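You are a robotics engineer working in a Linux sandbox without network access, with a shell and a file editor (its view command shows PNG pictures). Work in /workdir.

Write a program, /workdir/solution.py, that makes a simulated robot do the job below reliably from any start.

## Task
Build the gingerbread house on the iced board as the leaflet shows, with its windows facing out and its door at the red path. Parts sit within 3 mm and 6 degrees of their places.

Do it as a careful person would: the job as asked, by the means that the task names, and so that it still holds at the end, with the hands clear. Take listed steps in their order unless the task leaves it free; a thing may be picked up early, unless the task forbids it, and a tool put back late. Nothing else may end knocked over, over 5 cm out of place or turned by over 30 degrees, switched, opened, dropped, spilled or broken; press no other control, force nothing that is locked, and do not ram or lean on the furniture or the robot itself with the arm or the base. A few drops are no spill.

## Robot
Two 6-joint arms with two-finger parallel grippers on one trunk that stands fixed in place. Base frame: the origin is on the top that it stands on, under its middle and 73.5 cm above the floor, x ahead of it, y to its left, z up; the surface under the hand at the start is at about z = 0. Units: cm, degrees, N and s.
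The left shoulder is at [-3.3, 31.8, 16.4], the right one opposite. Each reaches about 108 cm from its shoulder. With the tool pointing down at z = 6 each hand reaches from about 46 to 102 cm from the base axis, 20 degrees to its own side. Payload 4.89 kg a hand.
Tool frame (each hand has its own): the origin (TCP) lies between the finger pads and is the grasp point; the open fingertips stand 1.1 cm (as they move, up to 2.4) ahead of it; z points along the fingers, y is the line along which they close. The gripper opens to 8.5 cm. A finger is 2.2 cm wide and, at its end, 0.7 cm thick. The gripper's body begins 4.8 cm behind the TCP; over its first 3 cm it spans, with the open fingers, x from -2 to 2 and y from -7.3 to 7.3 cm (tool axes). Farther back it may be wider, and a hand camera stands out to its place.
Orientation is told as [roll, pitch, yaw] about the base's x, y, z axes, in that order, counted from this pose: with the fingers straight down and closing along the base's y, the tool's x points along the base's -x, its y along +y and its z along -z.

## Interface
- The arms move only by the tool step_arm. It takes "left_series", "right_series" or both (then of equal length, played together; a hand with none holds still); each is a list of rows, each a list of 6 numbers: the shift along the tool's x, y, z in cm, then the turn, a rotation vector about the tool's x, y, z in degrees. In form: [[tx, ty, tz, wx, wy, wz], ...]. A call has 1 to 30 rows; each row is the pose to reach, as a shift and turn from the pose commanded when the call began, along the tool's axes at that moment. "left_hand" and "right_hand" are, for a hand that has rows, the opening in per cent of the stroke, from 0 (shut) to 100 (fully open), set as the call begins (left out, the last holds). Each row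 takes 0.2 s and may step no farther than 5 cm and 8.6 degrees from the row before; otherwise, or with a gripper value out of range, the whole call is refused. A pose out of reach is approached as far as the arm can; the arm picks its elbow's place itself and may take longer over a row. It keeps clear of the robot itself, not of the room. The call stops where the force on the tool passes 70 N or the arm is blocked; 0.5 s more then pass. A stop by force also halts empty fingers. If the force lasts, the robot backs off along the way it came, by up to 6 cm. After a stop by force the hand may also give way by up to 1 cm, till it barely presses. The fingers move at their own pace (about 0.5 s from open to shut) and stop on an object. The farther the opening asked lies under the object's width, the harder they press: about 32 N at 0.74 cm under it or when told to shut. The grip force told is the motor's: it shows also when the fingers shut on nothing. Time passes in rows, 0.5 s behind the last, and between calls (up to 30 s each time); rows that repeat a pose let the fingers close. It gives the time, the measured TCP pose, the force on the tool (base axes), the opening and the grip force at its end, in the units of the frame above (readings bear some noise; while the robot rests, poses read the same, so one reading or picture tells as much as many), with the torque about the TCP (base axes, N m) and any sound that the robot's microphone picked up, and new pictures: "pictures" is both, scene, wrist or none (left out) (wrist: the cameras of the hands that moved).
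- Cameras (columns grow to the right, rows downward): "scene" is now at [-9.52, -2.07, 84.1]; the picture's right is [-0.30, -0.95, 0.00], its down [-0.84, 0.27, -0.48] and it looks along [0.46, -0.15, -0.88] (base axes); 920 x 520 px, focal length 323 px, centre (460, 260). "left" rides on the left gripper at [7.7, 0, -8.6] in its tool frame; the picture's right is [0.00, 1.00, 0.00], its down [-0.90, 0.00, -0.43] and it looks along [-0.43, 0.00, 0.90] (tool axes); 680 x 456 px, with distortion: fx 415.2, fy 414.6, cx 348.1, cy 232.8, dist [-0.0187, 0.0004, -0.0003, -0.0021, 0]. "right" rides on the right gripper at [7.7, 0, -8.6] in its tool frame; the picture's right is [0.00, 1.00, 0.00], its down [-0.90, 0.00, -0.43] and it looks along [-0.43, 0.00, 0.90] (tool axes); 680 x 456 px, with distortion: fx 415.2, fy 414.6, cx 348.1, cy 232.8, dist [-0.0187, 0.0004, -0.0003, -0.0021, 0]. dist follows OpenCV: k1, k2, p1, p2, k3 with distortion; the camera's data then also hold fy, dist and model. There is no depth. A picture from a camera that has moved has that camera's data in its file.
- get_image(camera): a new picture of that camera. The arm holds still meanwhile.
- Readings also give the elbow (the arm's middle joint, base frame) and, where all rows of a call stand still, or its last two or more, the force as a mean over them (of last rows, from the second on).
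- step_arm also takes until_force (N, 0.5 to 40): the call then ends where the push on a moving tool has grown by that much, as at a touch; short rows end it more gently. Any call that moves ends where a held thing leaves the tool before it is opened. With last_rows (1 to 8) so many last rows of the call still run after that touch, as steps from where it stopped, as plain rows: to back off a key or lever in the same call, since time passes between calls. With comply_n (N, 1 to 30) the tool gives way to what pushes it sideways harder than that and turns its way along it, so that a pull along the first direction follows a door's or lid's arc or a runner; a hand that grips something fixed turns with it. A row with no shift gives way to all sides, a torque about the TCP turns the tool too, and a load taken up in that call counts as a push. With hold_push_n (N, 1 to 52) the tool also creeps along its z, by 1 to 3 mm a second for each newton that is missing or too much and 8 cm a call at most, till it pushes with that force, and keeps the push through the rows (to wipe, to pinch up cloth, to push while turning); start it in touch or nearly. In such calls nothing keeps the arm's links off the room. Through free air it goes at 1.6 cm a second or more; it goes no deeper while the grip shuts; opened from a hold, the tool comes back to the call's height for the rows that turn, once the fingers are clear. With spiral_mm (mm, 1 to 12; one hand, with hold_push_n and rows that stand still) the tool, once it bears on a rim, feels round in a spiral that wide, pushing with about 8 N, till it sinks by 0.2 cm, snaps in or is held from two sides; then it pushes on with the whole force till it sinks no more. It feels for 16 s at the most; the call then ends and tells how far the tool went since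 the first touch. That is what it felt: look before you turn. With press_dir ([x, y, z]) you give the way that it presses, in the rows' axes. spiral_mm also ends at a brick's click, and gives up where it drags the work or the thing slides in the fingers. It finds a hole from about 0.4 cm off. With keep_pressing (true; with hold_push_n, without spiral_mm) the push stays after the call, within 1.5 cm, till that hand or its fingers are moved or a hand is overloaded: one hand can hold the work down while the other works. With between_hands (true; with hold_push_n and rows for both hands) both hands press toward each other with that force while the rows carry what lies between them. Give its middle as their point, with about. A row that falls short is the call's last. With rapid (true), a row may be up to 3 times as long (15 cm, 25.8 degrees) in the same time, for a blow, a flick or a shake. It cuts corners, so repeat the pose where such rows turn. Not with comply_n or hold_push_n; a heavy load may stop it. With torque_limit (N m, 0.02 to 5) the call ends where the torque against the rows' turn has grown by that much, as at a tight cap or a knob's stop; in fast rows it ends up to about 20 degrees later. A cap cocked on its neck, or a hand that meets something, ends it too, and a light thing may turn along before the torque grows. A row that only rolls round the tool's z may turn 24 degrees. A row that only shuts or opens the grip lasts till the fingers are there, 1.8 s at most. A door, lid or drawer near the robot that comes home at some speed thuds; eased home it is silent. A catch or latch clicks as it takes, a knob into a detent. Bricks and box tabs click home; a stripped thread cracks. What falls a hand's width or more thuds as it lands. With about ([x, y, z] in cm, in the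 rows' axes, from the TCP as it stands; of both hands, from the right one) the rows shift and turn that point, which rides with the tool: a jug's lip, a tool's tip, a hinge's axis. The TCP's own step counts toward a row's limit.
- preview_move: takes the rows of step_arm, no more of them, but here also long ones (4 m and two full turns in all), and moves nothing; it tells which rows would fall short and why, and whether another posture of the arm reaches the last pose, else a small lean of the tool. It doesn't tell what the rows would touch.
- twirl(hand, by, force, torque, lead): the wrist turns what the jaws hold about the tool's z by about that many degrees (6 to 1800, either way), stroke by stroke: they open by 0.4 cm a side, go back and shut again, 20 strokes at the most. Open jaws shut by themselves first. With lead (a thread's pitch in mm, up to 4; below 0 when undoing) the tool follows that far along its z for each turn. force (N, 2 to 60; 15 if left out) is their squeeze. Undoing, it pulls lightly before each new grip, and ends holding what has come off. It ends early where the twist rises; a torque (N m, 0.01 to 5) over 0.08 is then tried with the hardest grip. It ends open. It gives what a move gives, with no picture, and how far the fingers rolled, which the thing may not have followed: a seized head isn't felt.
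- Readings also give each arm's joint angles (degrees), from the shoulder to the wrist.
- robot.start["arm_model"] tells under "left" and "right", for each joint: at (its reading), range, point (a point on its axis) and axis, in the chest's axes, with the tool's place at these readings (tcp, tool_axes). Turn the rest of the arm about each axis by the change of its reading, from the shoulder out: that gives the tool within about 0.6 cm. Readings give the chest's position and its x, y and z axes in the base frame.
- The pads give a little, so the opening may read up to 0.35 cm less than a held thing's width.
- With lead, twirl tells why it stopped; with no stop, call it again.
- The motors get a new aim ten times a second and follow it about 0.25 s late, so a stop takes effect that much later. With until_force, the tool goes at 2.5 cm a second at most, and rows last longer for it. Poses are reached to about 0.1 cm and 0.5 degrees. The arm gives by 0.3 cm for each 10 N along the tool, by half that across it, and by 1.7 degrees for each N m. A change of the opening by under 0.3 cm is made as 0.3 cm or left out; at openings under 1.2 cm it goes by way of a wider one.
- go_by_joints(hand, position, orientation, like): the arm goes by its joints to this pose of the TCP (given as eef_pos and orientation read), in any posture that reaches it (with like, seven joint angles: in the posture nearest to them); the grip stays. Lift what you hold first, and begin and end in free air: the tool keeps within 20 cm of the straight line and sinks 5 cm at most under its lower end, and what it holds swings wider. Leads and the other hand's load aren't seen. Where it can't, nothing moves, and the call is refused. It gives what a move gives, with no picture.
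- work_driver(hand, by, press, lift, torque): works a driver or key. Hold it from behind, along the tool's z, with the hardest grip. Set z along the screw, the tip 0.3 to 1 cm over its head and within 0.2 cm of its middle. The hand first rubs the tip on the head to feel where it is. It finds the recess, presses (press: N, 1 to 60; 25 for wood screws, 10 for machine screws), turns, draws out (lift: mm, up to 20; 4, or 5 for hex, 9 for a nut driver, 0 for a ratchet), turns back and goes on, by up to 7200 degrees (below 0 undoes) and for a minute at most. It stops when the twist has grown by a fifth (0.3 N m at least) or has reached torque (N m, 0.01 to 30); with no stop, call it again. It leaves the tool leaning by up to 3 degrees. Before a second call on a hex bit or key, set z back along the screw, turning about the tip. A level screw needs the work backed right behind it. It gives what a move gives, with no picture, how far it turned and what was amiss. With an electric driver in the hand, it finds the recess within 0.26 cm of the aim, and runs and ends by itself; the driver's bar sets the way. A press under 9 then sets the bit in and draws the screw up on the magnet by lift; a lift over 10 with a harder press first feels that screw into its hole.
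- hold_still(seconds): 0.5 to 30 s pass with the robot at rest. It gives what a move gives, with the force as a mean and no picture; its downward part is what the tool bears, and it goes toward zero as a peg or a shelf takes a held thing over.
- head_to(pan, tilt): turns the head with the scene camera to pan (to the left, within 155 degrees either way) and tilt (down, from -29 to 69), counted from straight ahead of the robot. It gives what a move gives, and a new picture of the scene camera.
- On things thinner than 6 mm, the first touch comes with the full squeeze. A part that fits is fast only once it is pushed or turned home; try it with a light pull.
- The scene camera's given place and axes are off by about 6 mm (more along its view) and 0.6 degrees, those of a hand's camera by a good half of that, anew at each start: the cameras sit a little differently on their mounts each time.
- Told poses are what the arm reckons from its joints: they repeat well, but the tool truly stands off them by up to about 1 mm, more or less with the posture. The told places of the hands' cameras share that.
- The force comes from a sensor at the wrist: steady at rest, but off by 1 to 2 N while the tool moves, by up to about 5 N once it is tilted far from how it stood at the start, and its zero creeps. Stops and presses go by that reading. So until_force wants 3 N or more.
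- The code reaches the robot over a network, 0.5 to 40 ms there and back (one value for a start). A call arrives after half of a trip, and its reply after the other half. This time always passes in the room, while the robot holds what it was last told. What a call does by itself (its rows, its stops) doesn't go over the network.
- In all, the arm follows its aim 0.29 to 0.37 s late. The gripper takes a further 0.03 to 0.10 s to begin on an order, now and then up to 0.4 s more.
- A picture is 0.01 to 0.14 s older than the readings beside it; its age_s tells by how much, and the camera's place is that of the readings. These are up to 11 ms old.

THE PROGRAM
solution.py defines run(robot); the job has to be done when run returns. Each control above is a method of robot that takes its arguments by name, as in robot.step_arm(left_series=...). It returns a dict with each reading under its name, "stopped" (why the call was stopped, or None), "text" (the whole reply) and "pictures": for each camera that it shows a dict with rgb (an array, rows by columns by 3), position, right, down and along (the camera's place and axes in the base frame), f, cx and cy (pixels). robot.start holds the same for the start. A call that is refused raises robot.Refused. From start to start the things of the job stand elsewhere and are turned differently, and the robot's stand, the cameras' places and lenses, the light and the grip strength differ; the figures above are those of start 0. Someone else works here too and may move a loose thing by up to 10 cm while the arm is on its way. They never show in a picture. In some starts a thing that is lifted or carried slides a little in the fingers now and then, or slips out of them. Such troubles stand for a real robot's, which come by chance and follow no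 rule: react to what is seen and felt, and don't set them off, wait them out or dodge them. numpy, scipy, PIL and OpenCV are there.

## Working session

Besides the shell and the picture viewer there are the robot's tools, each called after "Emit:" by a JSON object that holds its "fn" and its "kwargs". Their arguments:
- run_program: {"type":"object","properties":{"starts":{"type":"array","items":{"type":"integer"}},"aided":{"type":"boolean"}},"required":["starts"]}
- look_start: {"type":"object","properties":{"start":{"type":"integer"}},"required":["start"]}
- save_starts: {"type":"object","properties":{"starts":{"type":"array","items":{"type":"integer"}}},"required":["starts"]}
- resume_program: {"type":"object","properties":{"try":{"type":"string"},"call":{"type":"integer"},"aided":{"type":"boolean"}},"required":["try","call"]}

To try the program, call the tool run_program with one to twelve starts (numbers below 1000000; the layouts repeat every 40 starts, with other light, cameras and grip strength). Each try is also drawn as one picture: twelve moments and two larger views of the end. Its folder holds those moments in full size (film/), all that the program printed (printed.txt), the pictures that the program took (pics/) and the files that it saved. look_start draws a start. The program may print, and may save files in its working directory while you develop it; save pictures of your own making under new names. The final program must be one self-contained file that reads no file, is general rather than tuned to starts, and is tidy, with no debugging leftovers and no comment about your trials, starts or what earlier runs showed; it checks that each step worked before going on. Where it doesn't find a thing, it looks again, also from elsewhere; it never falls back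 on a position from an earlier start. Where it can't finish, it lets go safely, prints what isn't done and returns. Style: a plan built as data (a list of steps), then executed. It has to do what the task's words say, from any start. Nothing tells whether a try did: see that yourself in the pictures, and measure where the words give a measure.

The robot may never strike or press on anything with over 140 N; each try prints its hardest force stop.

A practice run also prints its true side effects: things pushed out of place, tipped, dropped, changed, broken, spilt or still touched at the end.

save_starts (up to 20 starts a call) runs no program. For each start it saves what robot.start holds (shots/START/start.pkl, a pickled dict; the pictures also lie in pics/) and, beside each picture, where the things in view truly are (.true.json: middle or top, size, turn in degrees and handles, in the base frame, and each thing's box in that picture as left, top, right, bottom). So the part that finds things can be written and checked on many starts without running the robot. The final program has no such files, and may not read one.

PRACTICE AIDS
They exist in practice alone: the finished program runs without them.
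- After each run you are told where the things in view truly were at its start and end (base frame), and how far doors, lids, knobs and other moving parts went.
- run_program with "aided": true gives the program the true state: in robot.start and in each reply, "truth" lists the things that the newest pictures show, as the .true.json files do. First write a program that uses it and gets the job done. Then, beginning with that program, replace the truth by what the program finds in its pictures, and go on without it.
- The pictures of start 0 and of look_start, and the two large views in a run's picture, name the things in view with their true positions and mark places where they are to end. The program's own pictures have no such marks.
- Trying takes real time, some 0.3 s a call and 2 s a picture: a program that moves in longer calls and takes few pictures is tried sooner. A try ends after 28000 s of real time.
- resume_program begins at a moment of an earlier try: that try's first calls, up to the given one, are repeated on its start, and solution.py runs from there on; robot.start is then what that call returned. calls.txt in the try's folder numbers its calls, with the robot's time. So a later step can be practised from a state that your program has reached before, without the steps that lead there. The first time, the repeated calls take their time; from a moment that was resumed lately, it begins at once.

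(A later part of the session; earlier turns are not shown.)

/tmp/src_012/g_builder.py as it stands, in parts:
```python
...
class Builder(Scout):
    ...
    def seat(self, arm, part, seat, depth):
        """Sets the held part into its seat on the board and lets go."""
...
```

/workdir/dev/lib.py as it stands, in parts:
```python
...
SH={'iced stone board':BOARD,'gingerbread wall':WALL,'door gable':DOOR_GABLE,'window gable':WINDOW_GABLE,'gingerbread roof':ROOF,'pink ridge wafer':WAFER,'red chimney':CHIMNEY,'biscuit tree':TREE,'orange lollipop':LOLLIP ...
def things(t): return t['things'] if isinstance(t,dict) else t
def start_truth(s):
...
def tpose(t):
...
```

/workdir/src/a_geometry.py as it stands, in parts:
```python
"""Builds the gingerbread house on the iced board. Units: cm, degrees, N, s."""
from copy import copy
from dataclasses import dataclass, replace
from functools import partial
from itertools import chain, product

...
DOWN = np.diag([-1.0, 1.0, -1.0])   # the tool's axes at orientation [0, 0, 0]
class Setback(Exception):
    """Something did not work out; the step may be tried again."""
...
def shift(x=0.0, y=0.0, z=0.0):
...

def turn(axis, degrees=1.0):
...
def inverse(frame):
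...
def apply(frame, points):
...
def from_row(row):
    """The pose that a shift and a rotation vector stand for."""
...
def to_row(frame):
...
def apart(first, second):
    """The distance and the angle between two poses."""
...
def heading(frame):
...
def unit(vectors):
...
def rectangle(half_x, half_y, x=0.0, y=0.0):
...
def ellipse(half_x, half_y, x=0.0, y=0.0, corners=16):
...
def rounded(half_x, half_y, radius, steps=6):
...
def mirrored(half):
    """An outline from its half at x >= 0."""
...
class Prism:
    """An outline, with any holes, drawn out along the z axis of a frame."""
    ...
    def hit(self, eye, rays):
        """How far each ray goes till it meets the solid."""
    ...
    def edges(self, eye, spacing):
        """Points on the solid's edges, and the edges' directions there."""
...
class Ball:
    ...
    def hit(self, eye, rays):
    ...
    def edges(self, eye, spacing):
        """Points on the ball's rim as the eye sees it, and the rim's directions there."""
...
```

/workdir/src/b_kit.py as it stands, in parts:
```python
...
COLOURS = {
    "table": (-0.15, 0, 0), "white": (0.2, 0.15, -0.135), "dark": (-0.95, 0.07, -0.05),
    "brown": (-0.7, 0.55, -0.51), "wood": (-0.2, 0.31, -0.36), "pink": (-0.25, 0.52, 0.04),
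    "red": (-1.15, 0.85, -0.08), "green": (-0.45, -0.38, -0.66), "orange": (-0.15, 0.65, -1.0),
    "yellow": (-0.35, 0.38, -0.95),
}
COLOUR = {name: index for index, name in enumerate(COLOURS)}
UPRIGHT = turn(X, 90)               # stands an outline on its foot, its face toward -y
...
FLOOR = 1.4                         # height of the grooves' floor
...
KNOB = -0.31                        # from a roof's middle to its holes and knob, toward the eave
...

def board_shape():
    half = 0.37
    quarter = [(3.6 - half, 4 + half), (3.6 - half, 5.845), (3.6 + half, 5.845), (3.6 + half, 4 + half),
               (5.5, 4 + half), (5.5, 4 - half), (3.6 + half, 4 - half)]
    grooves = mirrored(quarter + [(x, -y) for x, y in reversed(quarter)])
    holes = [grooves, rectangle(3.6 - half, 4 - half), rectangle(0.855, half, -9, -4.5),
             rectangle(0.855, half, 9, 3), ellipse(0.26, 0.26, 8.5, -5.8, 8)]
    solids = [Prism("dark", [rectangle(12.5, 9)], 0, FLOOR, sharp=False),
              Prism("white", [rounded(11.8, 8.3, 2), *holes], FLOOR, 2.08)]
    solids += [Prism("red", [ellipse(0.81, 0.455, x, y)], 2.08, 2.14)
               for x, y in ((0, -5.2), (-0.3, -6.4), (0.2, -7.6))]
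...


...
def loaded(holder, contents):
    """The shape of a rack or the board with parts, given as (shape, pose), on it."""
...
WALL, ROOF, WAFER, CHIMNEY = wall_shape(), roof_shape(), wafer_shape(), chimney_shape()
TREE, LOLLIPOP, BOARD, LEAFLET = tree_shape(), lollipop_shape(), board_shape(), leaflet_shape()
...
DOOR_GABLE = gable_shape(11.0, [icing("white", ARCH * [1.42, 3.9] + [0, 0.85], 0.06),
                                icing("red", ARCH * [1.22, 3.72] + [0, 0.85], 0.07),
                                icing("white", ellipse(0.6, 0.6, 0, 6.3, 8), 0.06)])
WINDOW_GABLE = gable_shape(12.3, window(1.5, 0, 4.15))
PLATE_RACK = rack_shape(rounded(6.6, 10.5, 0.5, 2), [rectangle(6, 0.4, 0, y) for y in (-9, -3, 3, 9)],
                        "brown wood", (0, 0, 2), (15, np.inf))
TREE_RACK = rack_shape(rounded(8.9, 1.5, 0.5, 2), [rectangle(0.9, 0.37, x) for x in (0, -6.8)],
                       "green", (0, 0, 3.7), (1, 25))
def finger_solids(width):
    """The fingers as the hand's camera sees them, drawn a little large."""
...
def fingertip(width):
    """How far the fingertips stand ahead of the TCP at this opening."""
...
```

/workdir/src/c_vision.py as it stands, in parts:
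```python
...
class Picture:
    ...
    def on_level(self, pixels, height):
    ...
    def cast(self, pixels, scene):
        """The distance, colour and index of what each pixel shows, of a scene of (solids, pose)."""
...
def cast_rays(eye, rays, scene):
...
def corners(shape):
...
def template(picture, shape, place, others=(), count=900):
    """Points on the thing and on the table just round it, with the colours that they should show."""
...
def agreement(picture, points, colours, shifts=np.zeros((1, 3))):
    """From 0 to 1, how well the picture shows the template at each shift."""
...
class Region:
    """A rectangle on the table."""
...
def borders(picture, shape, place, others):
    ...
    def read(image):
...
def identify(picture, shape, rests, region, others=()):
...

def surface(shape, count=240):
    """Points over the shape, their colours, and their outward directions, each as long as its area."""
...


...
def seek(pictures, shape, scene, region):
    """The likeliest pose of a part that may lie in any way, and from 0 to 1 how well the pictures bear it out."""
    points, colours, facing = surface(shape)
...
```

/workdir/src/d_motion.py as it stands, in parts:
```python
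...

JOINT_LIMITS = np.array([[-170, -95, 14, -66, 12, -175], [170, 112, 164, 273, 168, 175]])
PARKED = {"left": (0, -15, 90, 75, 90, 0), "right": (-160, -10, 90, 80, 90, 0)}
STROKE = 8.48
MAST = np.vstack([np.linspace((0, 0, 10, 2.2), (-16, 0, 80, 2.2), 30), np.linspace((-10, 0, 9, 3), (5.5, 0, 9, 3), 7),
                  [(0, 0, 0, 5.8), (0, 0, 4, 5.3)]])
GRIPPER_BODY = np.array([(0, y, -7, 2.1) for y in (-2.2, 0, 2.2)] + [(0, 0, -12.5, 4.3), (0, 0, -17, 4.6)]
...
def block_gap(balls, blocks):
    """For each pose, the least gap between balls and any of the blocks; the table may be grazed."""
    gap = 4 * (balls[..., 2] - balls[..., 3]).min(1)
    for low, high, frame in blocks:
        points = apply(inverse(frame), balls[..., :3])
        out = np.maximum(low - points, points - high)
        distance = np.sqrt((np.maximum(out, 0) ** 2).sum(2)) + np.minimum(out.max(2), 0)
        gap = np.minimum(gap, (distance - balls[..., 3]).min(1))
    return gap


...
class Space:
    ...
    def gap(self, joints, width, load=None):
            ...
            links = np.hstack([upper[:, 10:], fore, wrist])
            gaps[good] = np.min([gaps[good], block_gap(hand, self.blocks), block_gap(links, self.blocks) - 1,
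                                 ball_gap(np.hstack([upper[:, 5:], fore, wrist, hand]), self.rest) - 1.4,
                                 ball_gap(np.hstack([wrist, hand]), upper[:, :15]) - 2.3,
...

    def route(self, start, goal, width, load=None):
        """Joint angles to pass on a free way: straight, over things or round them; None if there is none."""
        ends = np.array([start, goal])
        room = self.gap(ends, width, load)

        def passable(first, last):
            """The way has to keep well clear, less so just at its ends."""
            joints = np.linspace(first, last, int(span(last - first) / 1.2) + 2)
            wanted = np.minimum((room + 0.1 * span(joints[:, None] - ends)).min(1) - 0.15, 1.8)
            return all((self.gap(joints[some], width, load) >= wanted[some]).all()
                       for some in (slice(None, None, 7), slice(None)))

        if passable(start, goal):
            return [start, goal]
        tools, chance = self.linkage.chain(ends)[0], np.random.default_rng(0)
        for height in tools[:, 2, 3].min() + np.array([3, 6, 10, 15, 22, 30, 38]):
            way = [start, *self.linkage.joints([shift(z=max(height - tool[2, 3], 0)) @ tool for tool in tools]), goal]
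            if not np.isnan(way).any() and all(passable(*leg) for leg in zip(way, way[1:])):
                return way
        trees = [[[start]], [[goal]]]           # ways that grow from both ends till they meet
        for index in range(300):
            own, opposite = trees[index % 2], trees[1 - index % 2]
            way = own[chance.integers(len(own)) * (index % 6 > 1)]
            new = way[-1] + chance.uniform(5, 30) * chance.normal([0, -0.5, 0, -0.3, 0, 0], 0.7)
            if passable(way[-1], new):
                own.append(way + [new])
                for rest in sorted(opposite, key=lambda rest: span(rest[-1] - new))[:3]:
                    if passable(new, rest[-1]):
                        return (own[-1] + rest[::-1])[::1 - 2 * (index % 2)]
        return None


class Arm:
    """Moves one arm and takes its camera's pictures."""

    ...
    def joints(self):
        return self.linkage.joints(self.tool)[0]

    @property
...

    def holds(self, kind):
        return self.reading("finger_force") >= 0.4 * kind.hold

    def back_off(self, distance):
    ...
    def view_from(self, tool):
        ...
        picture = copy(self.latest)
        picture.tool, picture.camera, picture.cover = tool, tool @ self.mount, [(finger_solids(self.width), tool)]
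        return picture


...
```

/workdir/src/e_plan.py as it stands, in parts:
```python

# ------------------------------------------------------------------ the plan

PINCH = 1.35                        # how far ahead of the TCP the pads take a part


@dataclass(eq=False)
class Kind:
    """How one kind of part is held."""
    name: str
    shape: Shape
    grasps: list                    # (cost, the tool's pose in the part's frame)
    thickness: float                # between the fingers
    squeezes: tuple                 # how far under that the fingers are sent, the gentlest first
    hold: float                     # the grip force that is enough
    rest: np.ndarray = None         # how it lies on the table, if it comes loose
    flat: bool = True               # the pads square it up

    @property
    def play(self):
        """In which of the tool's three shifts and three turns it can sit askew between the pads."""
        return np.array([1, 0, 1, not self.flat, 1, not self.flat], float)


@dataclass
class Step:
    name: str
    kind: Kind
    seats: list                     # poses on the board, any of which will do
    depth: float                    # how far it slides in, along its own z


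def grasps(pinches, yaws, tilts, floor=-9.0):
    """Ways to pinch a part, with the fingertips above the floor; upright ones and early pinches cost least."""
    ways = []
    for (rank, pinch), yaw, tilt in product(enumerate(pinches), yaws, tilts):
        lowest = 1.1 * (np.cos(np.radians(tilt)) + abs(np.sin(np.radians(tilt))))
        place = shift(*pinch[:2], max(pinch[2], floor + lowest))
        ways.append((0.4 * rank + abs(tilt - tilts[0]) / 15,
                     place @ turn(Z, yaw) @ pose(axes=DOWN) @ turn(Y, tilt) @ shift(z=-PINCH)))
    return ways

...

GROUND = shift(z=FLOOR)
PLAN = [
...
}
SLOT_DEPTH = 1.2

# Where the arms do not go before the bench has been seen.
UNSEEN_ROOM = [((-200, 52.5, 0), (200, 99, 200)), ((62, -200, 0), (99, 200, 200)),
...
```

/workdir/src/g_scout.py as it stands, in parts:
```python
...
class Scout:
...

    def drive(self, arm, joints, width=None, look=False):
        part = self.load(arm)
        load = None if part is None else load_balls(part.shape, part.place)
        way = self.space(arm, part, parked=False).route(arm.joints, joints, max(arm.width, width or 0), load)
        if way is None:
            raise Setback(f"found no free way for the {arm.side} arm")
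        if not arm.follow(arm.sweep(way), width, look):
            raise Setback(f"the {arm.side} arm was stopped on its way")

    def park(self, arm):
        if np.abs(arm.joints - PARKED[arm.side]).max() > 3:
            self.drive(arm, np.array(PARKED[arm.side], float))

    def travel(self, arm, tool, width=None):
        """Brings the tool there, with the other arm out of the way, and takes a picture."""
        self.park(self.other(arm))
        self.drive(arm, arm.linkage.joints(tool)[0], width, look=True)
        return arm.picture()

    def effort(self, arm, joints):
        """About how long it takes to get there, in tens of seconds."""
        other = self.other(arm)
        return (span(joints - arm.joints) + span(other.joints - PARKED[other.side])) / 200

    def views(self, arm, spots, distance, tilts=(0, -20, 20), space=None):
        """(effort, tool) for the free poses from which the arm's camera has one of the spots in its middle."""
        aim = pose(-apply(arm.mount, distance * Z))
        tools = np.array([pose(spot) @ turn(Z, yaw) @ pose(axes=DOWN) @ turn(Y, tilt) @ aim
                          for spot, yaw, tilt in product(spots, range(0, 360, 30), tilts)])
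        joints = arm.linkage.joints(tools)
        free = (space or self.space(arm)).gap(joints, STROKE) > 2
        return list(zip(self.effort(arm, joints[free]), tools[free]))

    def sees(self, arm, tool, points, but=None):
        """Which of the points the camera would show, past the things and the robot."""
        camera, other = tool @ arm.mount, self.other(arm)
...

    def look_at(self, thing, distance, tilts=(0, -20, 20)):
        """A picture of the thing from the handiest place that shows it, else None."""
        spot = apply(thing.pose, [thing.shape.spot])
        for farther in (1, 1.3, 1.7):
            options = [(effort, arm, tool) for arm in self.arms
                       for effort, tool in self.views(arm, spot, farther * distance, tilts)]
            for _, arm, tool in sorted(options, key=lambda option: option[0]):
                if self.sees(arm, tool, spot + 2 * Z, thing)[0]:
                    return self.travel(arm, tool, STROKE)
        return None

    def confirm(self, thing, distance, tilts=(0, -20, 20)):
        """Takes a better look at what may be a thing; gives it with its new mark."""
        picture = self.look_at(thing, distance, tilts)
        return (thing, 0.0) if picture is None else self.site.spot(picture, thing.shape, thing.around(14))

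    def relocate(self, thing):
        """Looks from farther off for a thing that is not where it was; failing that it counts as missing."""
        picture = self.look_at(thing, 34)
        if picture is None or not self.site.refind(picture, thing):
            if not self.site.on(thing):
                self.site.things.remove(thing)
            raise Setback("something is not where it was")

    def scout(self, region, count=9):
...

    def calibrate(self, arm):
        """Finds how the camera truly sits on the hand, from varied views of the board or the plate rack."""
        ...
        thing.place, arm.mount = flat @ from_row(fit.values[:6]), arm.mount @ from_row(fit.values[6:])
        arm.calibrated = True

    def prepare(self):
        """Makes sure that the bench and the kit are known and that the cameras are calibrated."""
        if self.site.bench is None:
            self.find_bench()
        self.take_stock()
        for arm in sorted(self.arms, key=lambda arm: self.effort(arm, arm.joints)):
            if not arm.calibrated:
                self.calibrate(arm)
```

```bash
cd /workdir; cp -r src /tmp/src_old; python - <<'E'
import re
def sub(f,a,b,n=1):
    s=open(f).read(); assert s.count(a)>=1,(f,a); open(f,'w').write(s.replace(a,b,n))
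sub('src/a_geometry.py','from dataclasses import dataclass, replace\n','from collections import Counter\nfrom dataclasses import dataclass, field, replace\n')
sub('src/a_geometry.py','from copy import copy\nfrom collections import Counter\n','from collections import Counter\nfrom copy import copy\n')
sub('src/a_geometry.py','import chain, product','import chain, groupby, product')
f='src/b_kit.py'; s=open(f).read()
a=s.index('def board_shape'); b=s.index('    solids += [Prism("red", [ellipse(0.81')
s=s[:a]+'''def board_shape():
    half = 0.4
    quarter = [(3.6 - half, 4 + half), (3.6 - half, 5.875), (3.6 + half, 5.875), (3.6 + half, 4 + half),
               (5.53, 4 + half), (5.53, 4 - half), (3.6 + half, 4 - half)]
    grooves = mirrored(quarter + [(x, -y) for x, y in reversed(quarter)])
    loops = [rounded(11.8, 8.3, 2), grooves, rectangle(3.6 - half, 4 - half), rectangle(0.885, half, -9, -4.5),
             rectangle(0.885, half, 9, 3), ellipse(0.29, 0.29, 8.5, -5.8, 8)]
    solids = [Prism("dark", [rectangle(12.5, 9)], 0, FLOOR, sharp=False), Prism("white", loops, 2.02, 2.08),
              Prism(None, loops, FLOOR, 2.02, sharp=False)]       # the icing's sides may be light or in shade
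'''+s[b:]
open(f,'w').write(s)

f='src/d_motion.py'
sub(f,'[170, 112, 164, 273, 168, 175]])','[170, 112, 159, 273, 168, 175]])')
sub(f,'STROKE = 8.48\n','STROKE = 8.48\nCEILING = 50                        # the tool keeps under the head\n')
sub(f,'''    """For each pose, the least gap between balls and any of the blocks; the table may be grazed."""
    gap = 4 * (balls[..., 2] - balls[..., 3]).min(1)
    for low, high, frame in blocks:
        points = apply(inverse(frame), balls[..., :3])
''','''    """For each pose, the least gap, up to 9, between balls and any of the blocks; the table may be grazed."""
    gap = np.minimum(4 * (balls[..., 2] - balls[..., 3]).min(1), 9)
    bounds = list(product(*zip((balls[..., :3] - balls[..., 3:]).min((0, 1)), (balls[..., :3] + balls[..., 3:]).max((0, 1)))))
    for low, high, frame in blocks:
        back = inverse(frame)
        points = apply(back, bounds)
        if np.maximum(low - points.max(0), points.min(0) - high).max() > gap.max():
            continue
        points = apply(back, balls[..., :3])
''')
sub(f,'''            gaps[good] = np.min([gaps[good], block_gap(hand, self.blocks), block_gap(links, self.blocks) - 1,
''','''            off_axis = np.hypot(*(wrist[:, 7, :2] - self.linkage.shoulder[:2]).T)
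            gaps[good] = np.min([gaps[good], block_gap(hand, self.blocks), block_gap(links, self.blocks) - 1,
                                 CEILING - tools[:, 2, 3], 2 * (off_axis - 15.5),
''')
s=open(f).read(); a=s.index('    def route(self'); b=s.index('class Arm:')
s=s[:a]+'''    def route(self, start, goal, width, load=None):
        """Joint angles to pass on a free way: straight, over things or round them; None if there is none."""
        ends = np.array([start, goal])
        room = self.gap(ends, width, load)

        def passable(first, last, clearance=1.8):
            """The way has to keep well clear, less so just at its ends."""
            joints = np.linspace(first, last, int(span(last - first) / 1.2) + 2)
            wanted = np.minimum((room + 0.1 * span(joints[:, None] - ends)).min(1) - 0.15, clearance)
            return all((self.gap(joints[some], width, load) >= wanted[some]).all()
                       for some in (slice(None, None, 7), slice(None)))

        tools, chance = self.linkage.chain(ends)[0], np.random.default_rng(0)
        ways = [[start, goal]]
        for height in tools[:, 2, 3].min() + np.array([3, 6, 10, 15, 22, 30, 38]):
            over = self.linkage.joints([shift(z=max(height - tool[2, 3], 0)) @ tool for tool in tools])
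            ways += [] if np.isnan(over).any() else [[start, *over, goal]]
        for clearance, way in product((3.2, 1.8), ways):
            if all(passable(*leg, clearance) for leg in zip(way, way[1:])):
                return way
        trees = [[[start]], [[goal]]]           # ways that grow from both ends till they meet
        for index in range(500):
            own, opposite = trees[index % 2], trees[1 - index % 2]
            way = own[chance.integers(len(own)) * (index % 6 > 1)]
            new = way[-1] + chance.uniform(5, 30) * chance.normal([0, -0.3, 0, -0.2, 0, 0], 0.7)
            if passable(way[-1], new):
                own.append(way + [new])
                for rest in sorted(opposite, key=lambda rest: span(rest[-1] - new))[:3]:
                    if passable(new, rest[-1]):
                        return (own[-1] + rest[::-1])[::1 - 2 * (index % 2)]
        return None


'''+s[b:]
open(f,'w').write(s)
sub(f,'''        return self.linkage.joints(self.tool)[0]
''','''        joints = self.linkage.joints(self.tool)[0]
        return np.delete(self.reading("joint angles"), 2) if np.isnan(joints).any() else joints
''')
sub(f,'''    def holds(self, kind):
        return self.reading("finger_force") >= 0.4 * kind.hold
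''','''    def holds(self, grip):
        return self.reading("finger_force") >= 0.3 * grip.hold
''')
E
python - <<'E'
import glob,json
v=[]
for s in range(40):
    for f in glob.glob(f'/workdir/shots/{s}/pics/*.true.json'):
        T=json.load(open(f)); T=T['things'] if isinstance(T,dict) else T
        t=[t for t in T if 'lolli' in t['name']]
        if t: v.append((s,t[0]['tilt'],t[0]['centre'][2],t[0]['foot_top_z'])); break
print(v[:14])
E
cat dev/layouts.json | head -c 300; python dev/gr.py 2>&1 | tail -3; cat dev/gr.py
```

```text
[(0, 95, 1.2, [-0.5, 2.9]), (2, 95, 1.2, [-0.5, 2.9]), (3, 95, 1.2, [-0.5, 2.9]), (4, 95, 1.2, [-0.5, 2.9]), (5, 95, 1.2, [-0.5, 2.9]), (9, 90, 1.1, [-0.4, 2.6]), (11, 95, 1.2, [-0.5, 2.9]), (12, 90, 1.1, [-0.2, 2.4]), (13, 95, 1.2, [-0.5, 2.9]), (14, 95, 1.2, [-0.5, 2.9]), (16, 95, 1.2, [-0.5, 2.9]), (17, 95, 1.2, [-0.5, 2.9]), (18, 95, 1.2, [-0.5, 2.9]), (19, 95, 1.2, [-0.5, 2.9])]
exec(open('/workdir/dev/lib.py').read())
for run in sys.argv[1:]:
    R=Run(run); out=[]
    for c,e in R.L.items():
        side=e['side']
        if side and e['stack'][-1:]==['take'] and side+'_hand' in e['args'] and e['args'].get('pictures')=='none':
            s=e['state']; ask=e['args'][side+'_hand']*STROKE/100
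            if s[side+'_finger_force']>0.5 or ask<1.2: out.append(f"{side[0]}{ask:.2f}:{s[side+'_grip_width']}/{s[side+'_finger_force']:.0f}")
    print(run[4:],' '.join(out))cat: dev/layouts.json: No such file or directory
```

```bash
cd /workdir; python - <<'E'
f='src/c_vision.py'; s=open(f).read()
a=s.index('def surface(')
s=s[:a]+'''def vagueness(picture, shape, place, pinch, others):
    """From 0 to 1, how much doubt this view would leave about a held part's slide between the pads."""
    points, pixels, normals, _, _ = borders(picture, shape, place, others)
    if len(points) < 8:
        return 1.0
    slides = [pinch @ slide @ inverse(pinch) @ place for slide in (shift(x=0.3), shift(z=0.3), turn(Y, 4))]
    slopes = np.array([((picture.pixels(apply(slid, points)) - pixels) * normals).sum(1) for slid in slides])
    return np.linalg.eigvalsh(np.eye(3) + slopes @ slopes.T / (10 + 0.5 * len(points)))[0] ** -0.5


# ------------------------------------------------------ parts that have fallen

def surface(shape, count=220):
    """Points over the shape, their colours, and their outward directions, each as long as its area."""
    low, high = corners(shape).min(0), corners(shape).max(0)
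    size, found = high - low, []
    cells = np.ceil(size / np.sqrt(2 * size @ np.roll(size, 1) / count))
    for axis, sign in product(range(3), (1, -1)):
        counts, outward = np.where(np.arange(3) == axis, 1, cells), sign * np.eye(3)[axis]
        eye = (low + high) / 2 + 500 * outward
        rays = unit(low + size * list(product(*((np.arange(n) + 0.5) / n for n in counts))) - eye)
        depth, colour, owner = cast_rays(eye, rays, [(shape.solids, np.eye(4))])
        area = np.prod(size / counts) / size[axis]
        found += [(eye + ray * way, tone, area * outward)
                  for ray, way, tone in zip(rays[owner == 0], depth[owner == 0], colour[owner == 0])]
    return map(np.array, zip(*found))


def block_distance(points, low, high):
    """How far points lie outside a box; below 0 inside it."""
    out = np.maximum(low - points, points - high)
    return np.sqrt((np.maximum(out, 0) ** 2).sum(-1)) + np.minimum(out.max(-1), 0)


class Clearance:
    """How far places round a spot lie from the table and the known things."""
    STEP = 0.3

    def __init__(self, spot, blocks):
        self.low = np.r_[spot[:2] - 21, -1.5]
        self.size = np.array([140, 140, 70])
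        grid = self.low + (np.stack(np.indices(self.size, np.float32), -1) + 0.5) * self.STEP
        self.values = np.minimum(grid[..., 2], 3)
        for low, high, frame in blocks:
            cells = (apply(frame, list(product(*zip(low - 3, high + 3)))) - self.low) / self.STEP
            near = tuple(map(slice, *np.clip([cells.min(0), cells.max(0)], 0, self.size).astype(int)))
            self.values[near] = np.minimum(self.values[near], block_distance(apply(inverse(frame), grid[near]), low, high))

    def at(self, points):
        cells = np.clip((points - self.low) / self.STEP, 0, self.size - 1).astype(int)
        return self.values[cells[..., 0], cells[..., 1], cells[..., 2]]


class Surprise:
    """What a picture shows, on a coarse grid, that the known things and the bare table do not explain."""
    STEP = 3

    def __init__(self, picture, scene, region):
        grid = np.stack(np.meshgrid(*(np.arange(1, size - 1, self.STEP) for size in picture.size)), -1)
        self.picture, self.pixels, self.shape = picture, grid.reshape(-1, 2), grid.shape[:2]
        self.depth, colour, owner = picture.cast(self.pixels, scene)
        printed = np.isin(owner, [index for index, (solids, _) in enumerate(scene) if solids is LEAFLET.solids])
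        unknown = (colour < 0) | printed | (owner < 0) & ~region.holds(picture.on_level(self.pixels, 0))
        expected = (colour[:, None] == np.arange(len(COLOURS))) | unknown[:, None]
        expected = cv2.dilate(expected.reshape(*self.shape, -1).astype(np.uint8), np.ones((3, 3)))
        chances = picture.chances()[grid[..., 1], grid[..., 0]].astype(np.float32)
        explained = np.minimum((chances * expected).sum(2, keepdims=True), 1)
        self.gain = np.log((chances + 0.15) / (explained + 0.15)).reshape(len(self.pixels), -1) * ~unknown[:, None]

    def patches(self, shape):
        """The pixels of unexplained patches that have one of the shape's strong colours."""
        colours = list({COLOUR[solid.colour] for solid in shape.solids} - {COLOUR["white"]})
        mask = (self.gain[:, colours].max(1) > 0.7).reshape(self.shape).astype(np.uint8)
        return self.pixels[cv2.morphologyEx(mask, cv2.MORPH_OPEN, np.ones((2, 2))).ravel() > 0]

    def worth(self, points, colours, facing):
        """For each set of surface points, how much of the picture they explain, less what they contradict."""
        sight = self.picture.camera[:3, 3] - points
        distance = np.linalg.norm(sight, axis=2)
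        cells = (self.picture.pixels(points) // self.STEP).clip(-1, 1e4).astype(int)
        inside = ((cells >= 0) & (cells < self.shape[::-1])).all(2)
        index = np.where(inside, cells[..., 1] * self.shape[1] + cells[..., 0], 0)
        area = np.maximum((facing * sight).sum(2), 0) / distance
        return (area * inside * (distance < self.depth[index] + 0.3) * self.gain[index, colours]).sum(1)


def guesses(views, shape, clearance):
    """Poses of a part, resting in any way, that explain much of what is unexplained: bred from random ones."""
    points, colours, facing = surface(shape)
    middle, areas, chance = points.mean(0), np.linalg.norm(facing, axis=1), np.random.default_rng(0)

    def worth(places, turned):
        axes = turned.as_matrix().transpose(0, 2, 1)
        spots = (points - middle) @ axes + places[:, None]
        gaps = clearance.at(spots)
        unsound = 4 * np.clip(-gaps / 0.3, 0, 2) @ areas + 0.1 * areas.sum() * np.maximum(gaps.min(1) - 0.2, 0)
        return sum(view.worth(spots, colours, facing @ axes) for view in views) - unsound

    patches = [(view.picture, view.patches(shape)) for view in views]
    places = [picture.on_level(chance.choice(pixels, 3000), chance.exponential(4, (3000, 1)))
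              for picture, pixels in patches if len(pixels) > 4]
    if not places:
        return []
    places = np.vstack(places) + chance.normal(size=(3000 * len(places), 3)) * np.sqrt(areas.sum()) / 12
    turned = Rotation.from_quat(chance.normal(size=(len(places), 4)))
    marks = np.concatenate([worth(places[i:i + 1500], turned[i:i + 1500]) for i in range(0, len(places), 1500)])
    for keep, stride in zip(np.geomspace(300, 12, 30).astype(int), np.geomspace(1, 0.06, 30)):
        parents = np.repeat(np.argsort(-marks)[:keep], 10)
        steps = chance.normal(size=(len(parents), 6)) * stride * (np.arange(len(parents)) % 10 > 0)[:, None]
        places = places[parents] + steps[:, :3] * np.sqrt(areas.sum()) / 12
        turned = Rotation.from_rotvec(20 * steps[:, 3:], degrees=True) * turned[parents]
        marks = worth(places, turned)
        best = marks.reshape(keep, 10).argmax(1) + 10 * np.arange(keep)
        places, turned, marks = places[best], turned[best], marks[best]
    found = []
    for best, flip in product(np.argsort(-marks), [np.eye(4)] + [turn(axis, 180) for axis in (X, Y, Z)]):
        place = pose(places[best], turned[best].as_matrix()) @ flip @ pose(-middle)
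        found += [place] * all((np.array(apart(place, old)) > (0.7, 10)).any() for old in found)
    return found[:16]


def vouch(pictures, shape, place, scene):
    """Refines a pose in all six ways, and tells from 0 to 1 how well the pictures bear it out."""
    middle = pose(apply(place, corners(shape)).mean(0))
    place, fit = fit_pose(shape, pictures, place, (0.5, 0.5, 0.5, 6, 6, 6), 0.9, scene, middle)
    marks = [agreement(picture, *template(picture, shape, place, scene, 2500))[0] for picture in pictures]
    return place, fit.share * np.mean(sorted(marks)[-2:]) * min(1, 0.15 / fit.doubt[:3].max())
'''
open(f,'w').write(s)
f='src/d_motion.py'; s=open(f).read()
a=s.index('        points = apply(back, balls[..., :3])\n'); b=s.index('    return gap\n',a)
s=s[:a]+'''        gap = np.minimum(gap, (block_distance(apply(back, balls[..., :3]), low, high) - balls[..., 3]).min(1))
'''+s[b:]
open(f,'w').write(s)

f='src/e_plan.py'; s=open(f).read()
b=s.index('GROUND = shift')
s='''

# ------------------------------------------------------------------ the plan

PINCH = 1.35                        # how far ahead of the TCP the pads take a part
TILTS = (0, 15, -15, 30, -30, 45, -45)


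@dataclass(eq=False)
class Grip:
    """How hard the fingers take a part: biscuit keeps a dent from 7 N on."""
    width: float                    # of the part, between the fingers
    squeezes: tuple                 # how far under that the fingers are sent, the gentlest first
    hold: float = 3.0               # the grip force that is enough
    flat: bool = True               # the pads square the part up

    @property
    def opening(self):
        return min(self.width + 2, STROKE)

    @property
    def play(self):
        """In which of the tool's three shifts and three turns the part can sit askew between the pads."""
        return np.array([1, 0, 1, not self.flat, 1, not self.flat], float)


@dataclass(eq=False)
class Grasp:
    grip: Grip
    place: np.ndarray               # the tool's pose in the part's frame
    cost: float


@dataclass(eq=False)
class Kind:
    """How one kind of part is held."""
    name: str
    shape: Shape
    grasps: list                    # those with which it can be set in
    rescues: list                   # further ones, for when it has fallen
    rest: np.ndarray = None         # how it lies on the table, if it comes loose


@dataclass(eq=False)
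class Step:
    name: str
    kind: Kind
    seats: list                     # poses on the board, any of which will do
    depth: float                    # how far it slides in, along its own z


def from_above(grip, pinches, yaws, tilts, floor=-9.0, frame=np.eye(4)):
    """Grasps with the fingertips above the floor; early pinches and the first tilt cost least."""
    grasps = []
    for (rank, pinch), yaw, tilt in product(enumerate(pinches), yaws, tilts):
        lowest = 1.1 * (np.cos(np.radians(tilt)) + abs(np.sin(np.radians(tilt))))
        place = frame @ shift(*pinch[:2], max(pinch[2], floor + lowest)) @ turn(Z, yaw) @ pose(axes=DOWN)
        grasps.append(Grasp(grip, place @ turn(Y, tilt) @ shift(z=-PINCH), 0.4 * rank + abs(tilt - tilts[0]) / 15))
    return grasps


def by_faces(shape):
    """Grasps of a plate by its faces, from all round its rim."""
    solid, grasps = shape.solids[0], []
    for angle, aside in product(range(0, 360, 30), (0, -3.3, 3.3)):
        outside = pose(solid.middle) @ turn(Z, angle) @ turn(X, 90) @ shift(aside, 0, -20)
        rays = [solid.hit(apply(outside, (x, 0, 0)), outside[None, :3, 2])[0] for x in (-0.6, 0, 0.6)]
        if np.ptp(np.minimum(rays, 99)) < 1.5 and max(rays) < 99:
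            grasps += [Grasp(FACES, solid.frame @ outside @ shift(z=max(rays) + 0.6 - PINCH) @ turn(Z, yaw), 1)
                       for yaw in (0, 180)]
    return grasps


def by_edges(width, middles):
    """Grasps of a plate by two edges, from either face. Each middle has z across the plate and y between the edges."""
    grip = Grip(width, FACES.squeezes if width < 1 else tuple(np.arange(0.08, 0.15 + 0.06 * width, 0.05)))
    return [Grasp(grip, middle @ turn(X, face) @ turn(Z, yaw) @ turn(Y, tilt)
                  @ shift(z=depth - fingertip(width) - 1.1 * abs(np.sin(np.radians(tilt)))), 1.5 - depth + abs(tilt) / 15)
            for middle, face, yaw, tilt, depth in product(middles, (0, 180), (0, 180), (0, 15, -15), (0.05, 0.2, 0.9))]


def plate_kind(name, shape, pinches, edges):
    return Kind(name, shape, from_above(FACES, pinches, (0, 180), TILTS), edges + by_faces(shape))


def across(height):
    """On an upright plate's middle line, with y from side to side."""
    return shift(z=height) @ UPRIGHT @ turn(Z, 90)


def turns(place, step):
    return [place @ turn(Z, yaw) for yaw in range(0, 360, step)]


FACES = Grip(0.6, (0.14, 0.18))
KNOBS = Grip(1.64, (0.13, 0.18, 0.24, 0.32), flat=False)
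WAFER_SIDES = Grip(2.2, (0.08, 0.1, 0.12, 0.14, 0.16, 0.18), 1.2)
CHIMNEY_SIDES = Grip(2.0, (0.24, 0.28, 0.32), 4)
CANDY = Grip(2.2, (0.45, 0.7), 7, flat=False)
LYING = shift(z=1.1) @ turn(X, 95)
ON_ITS_SIDE = [shift(z=0.75) @ turn(Y, angle) for angle in (90, -90)]

WALLS = plate_kind("wall", WALL, [(0, 0, 4.9), (0, 0, 5.5), (2, 0, 4.9), (-2, 0, 4.9)],
                   by_edges(6.0, [shift(x, 0, 3) @ UPRIGHT for x in (-4.8, -2.3, 2.3, 4.8)]))
BACKS = plate_kind("window gable", WINDOW_GABLE, [(0, 0, 7.2), (0, 0, 7.9)], by_edges(0.6, [across(10.7)]))
FRONTS = plate_kind("door gable", DOOR_GABLE, [(0, 0, 6.8), (0, 0, 7.6), (0, 0, 8.4)], by_edges(0.6, [across(10.5)]))
TREES = plate_kind("tree", TREE, [(0, 0, 3.8), (0, 0, 4.6)], by_edges(1.6, [across(0.05)]))
ROOFS = Kind("roof", ROOF,
             [replace(grasp, cost=grasp.cost + abs(grasp.place[1, 1]))
              for grasp in from_above(KNOBS, [(KNOB, 0, 1.85)], range(0, 360, 15), TILTS[:5], 0.75)],
             by_edges(6.8, [shift(0, y, 0.3) @ turn(Z, 90) for y in (-4.7, -2.4, 2.4, 4.7)]) + by_faces(ROOF), shift())
WAFERS = Kind("wafer", WAFER,
              from_above(WAFER_SIDES, [(0, y, 1.35) for y in (0, 1.5, -1.5, 3, -3)], (90, -90), TILTS + (60, -60), 0.25),
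              from_above(WAFER_SIDES, [(0, y, 1.35) for y in (0, 3, -3)], (90, -90), TILTS, 0.25, shift(z=1.5) @ turn(Y, 180))
              + [grasp for grip in [replace(WAFER_SIDES, width=1.5)] for frame in ON_ITS_SIDE
                 for grasp in from_above(grip, [(0, y, 0.3) for y in (4, -4)], (90, -90), TILTS, frame=frame)], shift())
CHIMNEYS = Kind("chimney", CHIMNEY, from_above(CHIMNEY_SIDES, [(0, 0, 1.95)], range(0, 360, 90), TILTS),
                from_above(CHIMNEY_SIDES, [(0, 0, 1.3)], range(0, 360, 90), (90, -90, 60, -60, 120, -120, 150, -150, 180)),
                shift())
LOLLIPOPS = Kind("lollipop", LOLLIPOP,
                 from_above(CANDY, [(0, 0, 1.7)], [-90], (50, 60, 40, 30), frame=inverse(LYING))
                 + from_above(CANDY, [(0, 0, 1.7)], (-120, -90, -60, 60, 90, 120), TILTS[:5], frame=inverse(LYING)),
                 from_above(CANDY, [(0, 0, 1.7)], range(0, 360, 30), TILTS + (60, -60), frame=inverse(LYING)), LYING)

'''+s[b:]
open(f,'w').write(s)
E
cat > src/f_site.py <<'E'


# ------------------------------------------------------------------ the site

@dataclass(eq=False)
class Thing:
    """A thing on the site, or a place for one."""
    shape: Shape
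    place: np.ndarray               # its pose, counted from its holder's if it has one
    holder: object = None           # a rack, the board or an arm
    kind: Kind = None
    depth: float = 0.0              # how far it sticks in its holder
    askew: bool = False             # it may lie or lean in any way
    pictures: list = field(default_factory=list)        # that show it where it is
    lost: bool = False              # it has fallen somewhere near its pose
    step: Step = None               # the step that it has fulfilled
    grasp: Grasp = None             # by which it is held
    home: object = None             # the place that it was taken from

    @property
    def pose(self):
        return self.place if self.holder is None else self.holder.pose @ self.place

    @property
    def middle(self):
        return apply(self.pose, corners(self.shape)).mean(0)

    @property
    def way_out(self):
        return self.pose[:3, 2] if self.depth else Z

    def around(self, reach):
        return Region(pose(self.middle), (-reach, -reach), (reach, reach))

    def at(self, place, holder=None, depth=0.0):
        """A place for this thing."""
        return Thing(self.shape, place, holder, self.kind, depth)

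    def go(self, spot):
        self.place, self.holder, self.depth = spot.place, spot.holder, spot.depth
        self.askew, self.pictures, self.lost = spot.askew, [], False

    def put(self, place):
        self.place = place if self.holder is None else inverse(self.holder.pose) @ place

    def offset(self, place):
        """How far its middle lies from where this pose would have it, and by what angle it is turned."""
        angle = apart(self.pose, place)[1]
        if self.shape is LOLLIPOP:
            angle = np.degrees(np.arccos(min(self.pose[:3, 2] @ place[:3, 2], 1)))
        return np.array([np.linalg.norm(apply(place @ inverse(self.pose), self.middle) - self.middle), angle])


class Site:
    """What is known of the things on the table."""

    def __init__(self):
        self.things, self.bench = [], None

    def all(self, shape):
        return [thing for thing in self.things if thing.shape is shape]

    def on(self, holder):
        return [thing for thing in self.things if thing.holder is holder]

    def whole(self, thing):
        return loaded(thing.shape, [(part.shape, part.place) for part in self.on(thing)])

    def scene(self, but=None):
        return [(thing.shape.solids, thing.pose) for thing in self.things
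                if not thing.lost and (but is None or but not in (thing, thing.holder))]

    def blocks(self, but=None):
        """The room that the other things take, with a reserve round those whose place is less sure."""
        blocks = []
        for thing in self.things:
            if thing is not but:
                loose = thing.holder is None and thing.kind is not None
                reserve = np.array([2.5, 1, 1]) if thing.shape is LEAFLET else 2 if thing.lost else 0.2 * loose
                blocks += [(low - reserve, high + reserve, thing.pose @ frame)
                           for low, high, frame in thing.shape.blocks]
        return blocks

    def keep_out(self):
        if self.bench is None:
            return [(np.array(low), np.array(high), np.eye(4)) for low, high in UNSEEN_ROOM]
        boxes = KEEP_OUT if self.all(LEAFLET) else KEEP_OUT + [UNSEEN_LEAFLET]
        return [(np.array(low), np.array(high), self.bench) for low, high in boxes]

    def area(self):
        return Region(self.bench, *KIT_AREA)

    def rests(self, shape):
        """The poses, at the origin, in which a thing may stand or lie on the table."""
        if shape is LEAFLET:
            return [turn(Z, heading(self.bench) + yaw) for yaw in (0, -15, 15)]
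        rest = next((step.kind.rest for step in PLAN if step.kind.shape is shape), np.eye(4))
        return [turn(Z, yaw) @ rest for yaw in np.arange(0, shape.period, 20)]

    def missing(self):
        """The shapes still to be found, the large ones first."""
        wanted = [PLATE_RACK, BOARD, LEAFLET, TREE_RACK]
        wanted += [step.kind.shape for step in PLAN if step.kind.rest is not None]
        for thing in self.things:
            if thing.shape in wanted:
                wanted.remove(thing.shape)
        return wanted

    def spot(self, picture, shape, region):
        """The likeliest thing of this shape that is not yet known, and how well the picture bears it out."""
        whole = loaded(shape, [(kind.shape, slot) for kind, slot in SLOTS.get(shape, [])])
        place, mark = identify(picture, whole, self.rests(shape), region, self.scene())
        kind = next((step.kind for step in PLAN if step.kind.shape is shape), None)
        return Thing(shape, place, kind=kind, pictures=[picture]), mark

    def add(self, thing):
        self.things += [thing] + [Thing(kind.shape, slot, thing, kind, SLOT_DEPTH)
                                  for kind, slot in SLOTS.get(thing.shape, [])]

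    def seats(self, step):
        return [Thing(step.kind.shape, seat, self.all(BOARD)[0], step.kind, step.depth) for seat in step.seats]

    def slots(self, part):
        """The free places in the racks for this part."""
        return [part.at(slot, rack, SLOT_DEPTH) for rack in self.things for kind, slot in SLOTS.get(rack.shape, [])
                if kind is part.kind
                and all(apart(slot, other.place)[0] > 1 for other in self.on(rack) if other is not part)]

    def measure(self, pictures, thing, doubt, slacks, start=None, pivot=None):
        """The thing's pose as the pictures show it near where it should be, and the share of its borders found."""
        start, best = thing.pose if start is None else start, (None, -1)
        for slack in slacks:
            place, fit = fit_pose(self.whole(thing), pictures, start, doubt, slack, self.scene(thing), pivot)
            best = (place, fit.share) if fit.share > best[1] + 0.05 else best
            if best[1] > 0.65:
                break
        return best

    def refind(self, picture, thing):
        """Follows a thing that stands or lies on the table to where the picture shows it; tells whether it does."""
        rest = np.eye(4) if thing.kind is None else thing.kind.rest
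        level = shift(*thing.pose[:2, 3]) @ turn(Z, heading(thing.pose @ inverse(rest))) @ rest
        tilt = 5 if thing.shape is LOLLIPOP else 0.2
        place, share = self.measure([picture], thing, (0.4, 0.4, 0.06, tilt, tilt, 3), (0.25, 0.6, 1.4), level)
        if share < 0.45:
            place, mark = identify(picture, self.whole(thing), self.rests(thing.shape), thing.around(13), self.scene(thing))
            if mark < 0.38:
                return False
        thing.place = place
        return True

    def seek(self, pictures, part):
        """The likeliest pose of a part that may lie in any way, and from 0 to 1 how well the pictures bear it out."""
        scene = self.scene(part)
        spots = self.slots(part) + [self.seats(step)[0] for step in PLAN if step.kind is part.kind]
        hints = [part.pose] + [spot.pose for spot in spots if part.offset(spot.pose)[0] < 9]
        found = [vouch(pictures, part.shape, place, scene) for place in hints]
        if max(mark for _, mark in found) < 0.6:
            solid = [(low, high, thing.pose @ frame) for thing in self.things for low, high, frame in thing.shape.blocks
                     if thing is not part and not thing.lost]
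            views = [Surprise(picture, scene, self.area()) for picture in pictures]
            found += [vouch(pictures, part.shape, place, scene)
                      for place in guesses(views, part.shape, Clearance(part.middle, solid))]
        return max(found, key=lambda pair: pair[1])
E
python - <<'E'
def sub(f,a,b,n=1):
    s=open(f).read(); assert s.count(a)>=1,(f,a); open(f,'w').write(s.replace(a,b,n))
f='/workdir/src/g_scout.py'; s=open(f).read()
a=s.index('    def drive('); b=s.index('    def effort(')
s=s[:a]+'''    def drive(self, arm, joints, width=None, look=False):
        """Moves the arm by a free way; the fingers go to the given opening where they have room for it."""
        part = self.load(arm)
        load = None if part is None else load_balls(part.shape, part.place)
        space, change = self.space(arm, part, parked=False), width is not None and abs(width - arm.width) > 0.3
        if change and space.gap(arm.joints, width)[0] > 1:
            arm.grip(width)
            change = False
        way = space.route(arm.joints, joints, arm.width, load)
        if way is None:
            raise Setback(f"found no free way for the {arm.side} arm")
        if not arm.follow(arm.sweep(way), look=look and not change):
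            raise Setback(f"the {arm.side} arm was stopped on its way")
        if change:
            arm.grip(width, look)

    def park(self, arm):
        if np.abs(arm.joints - PARKED[arm.side]).max() > 3 and self.load(arm) is None:
            self.drive(arm, np.array(PARKED[arm.side], float))

    def make_room(self, arm):
        """Parks the other arm; if this one is in its way, this one goes first."""
        try:
            self.park(self.other(arm))
        except Setback:
            self.park(arm)
            self.park(self.other(arm))

    def travel(self, arm, tool, width=None):
        """Brings the tool there, with the other arm out of the way, and takes a picture."""
        self.make_room(arm)
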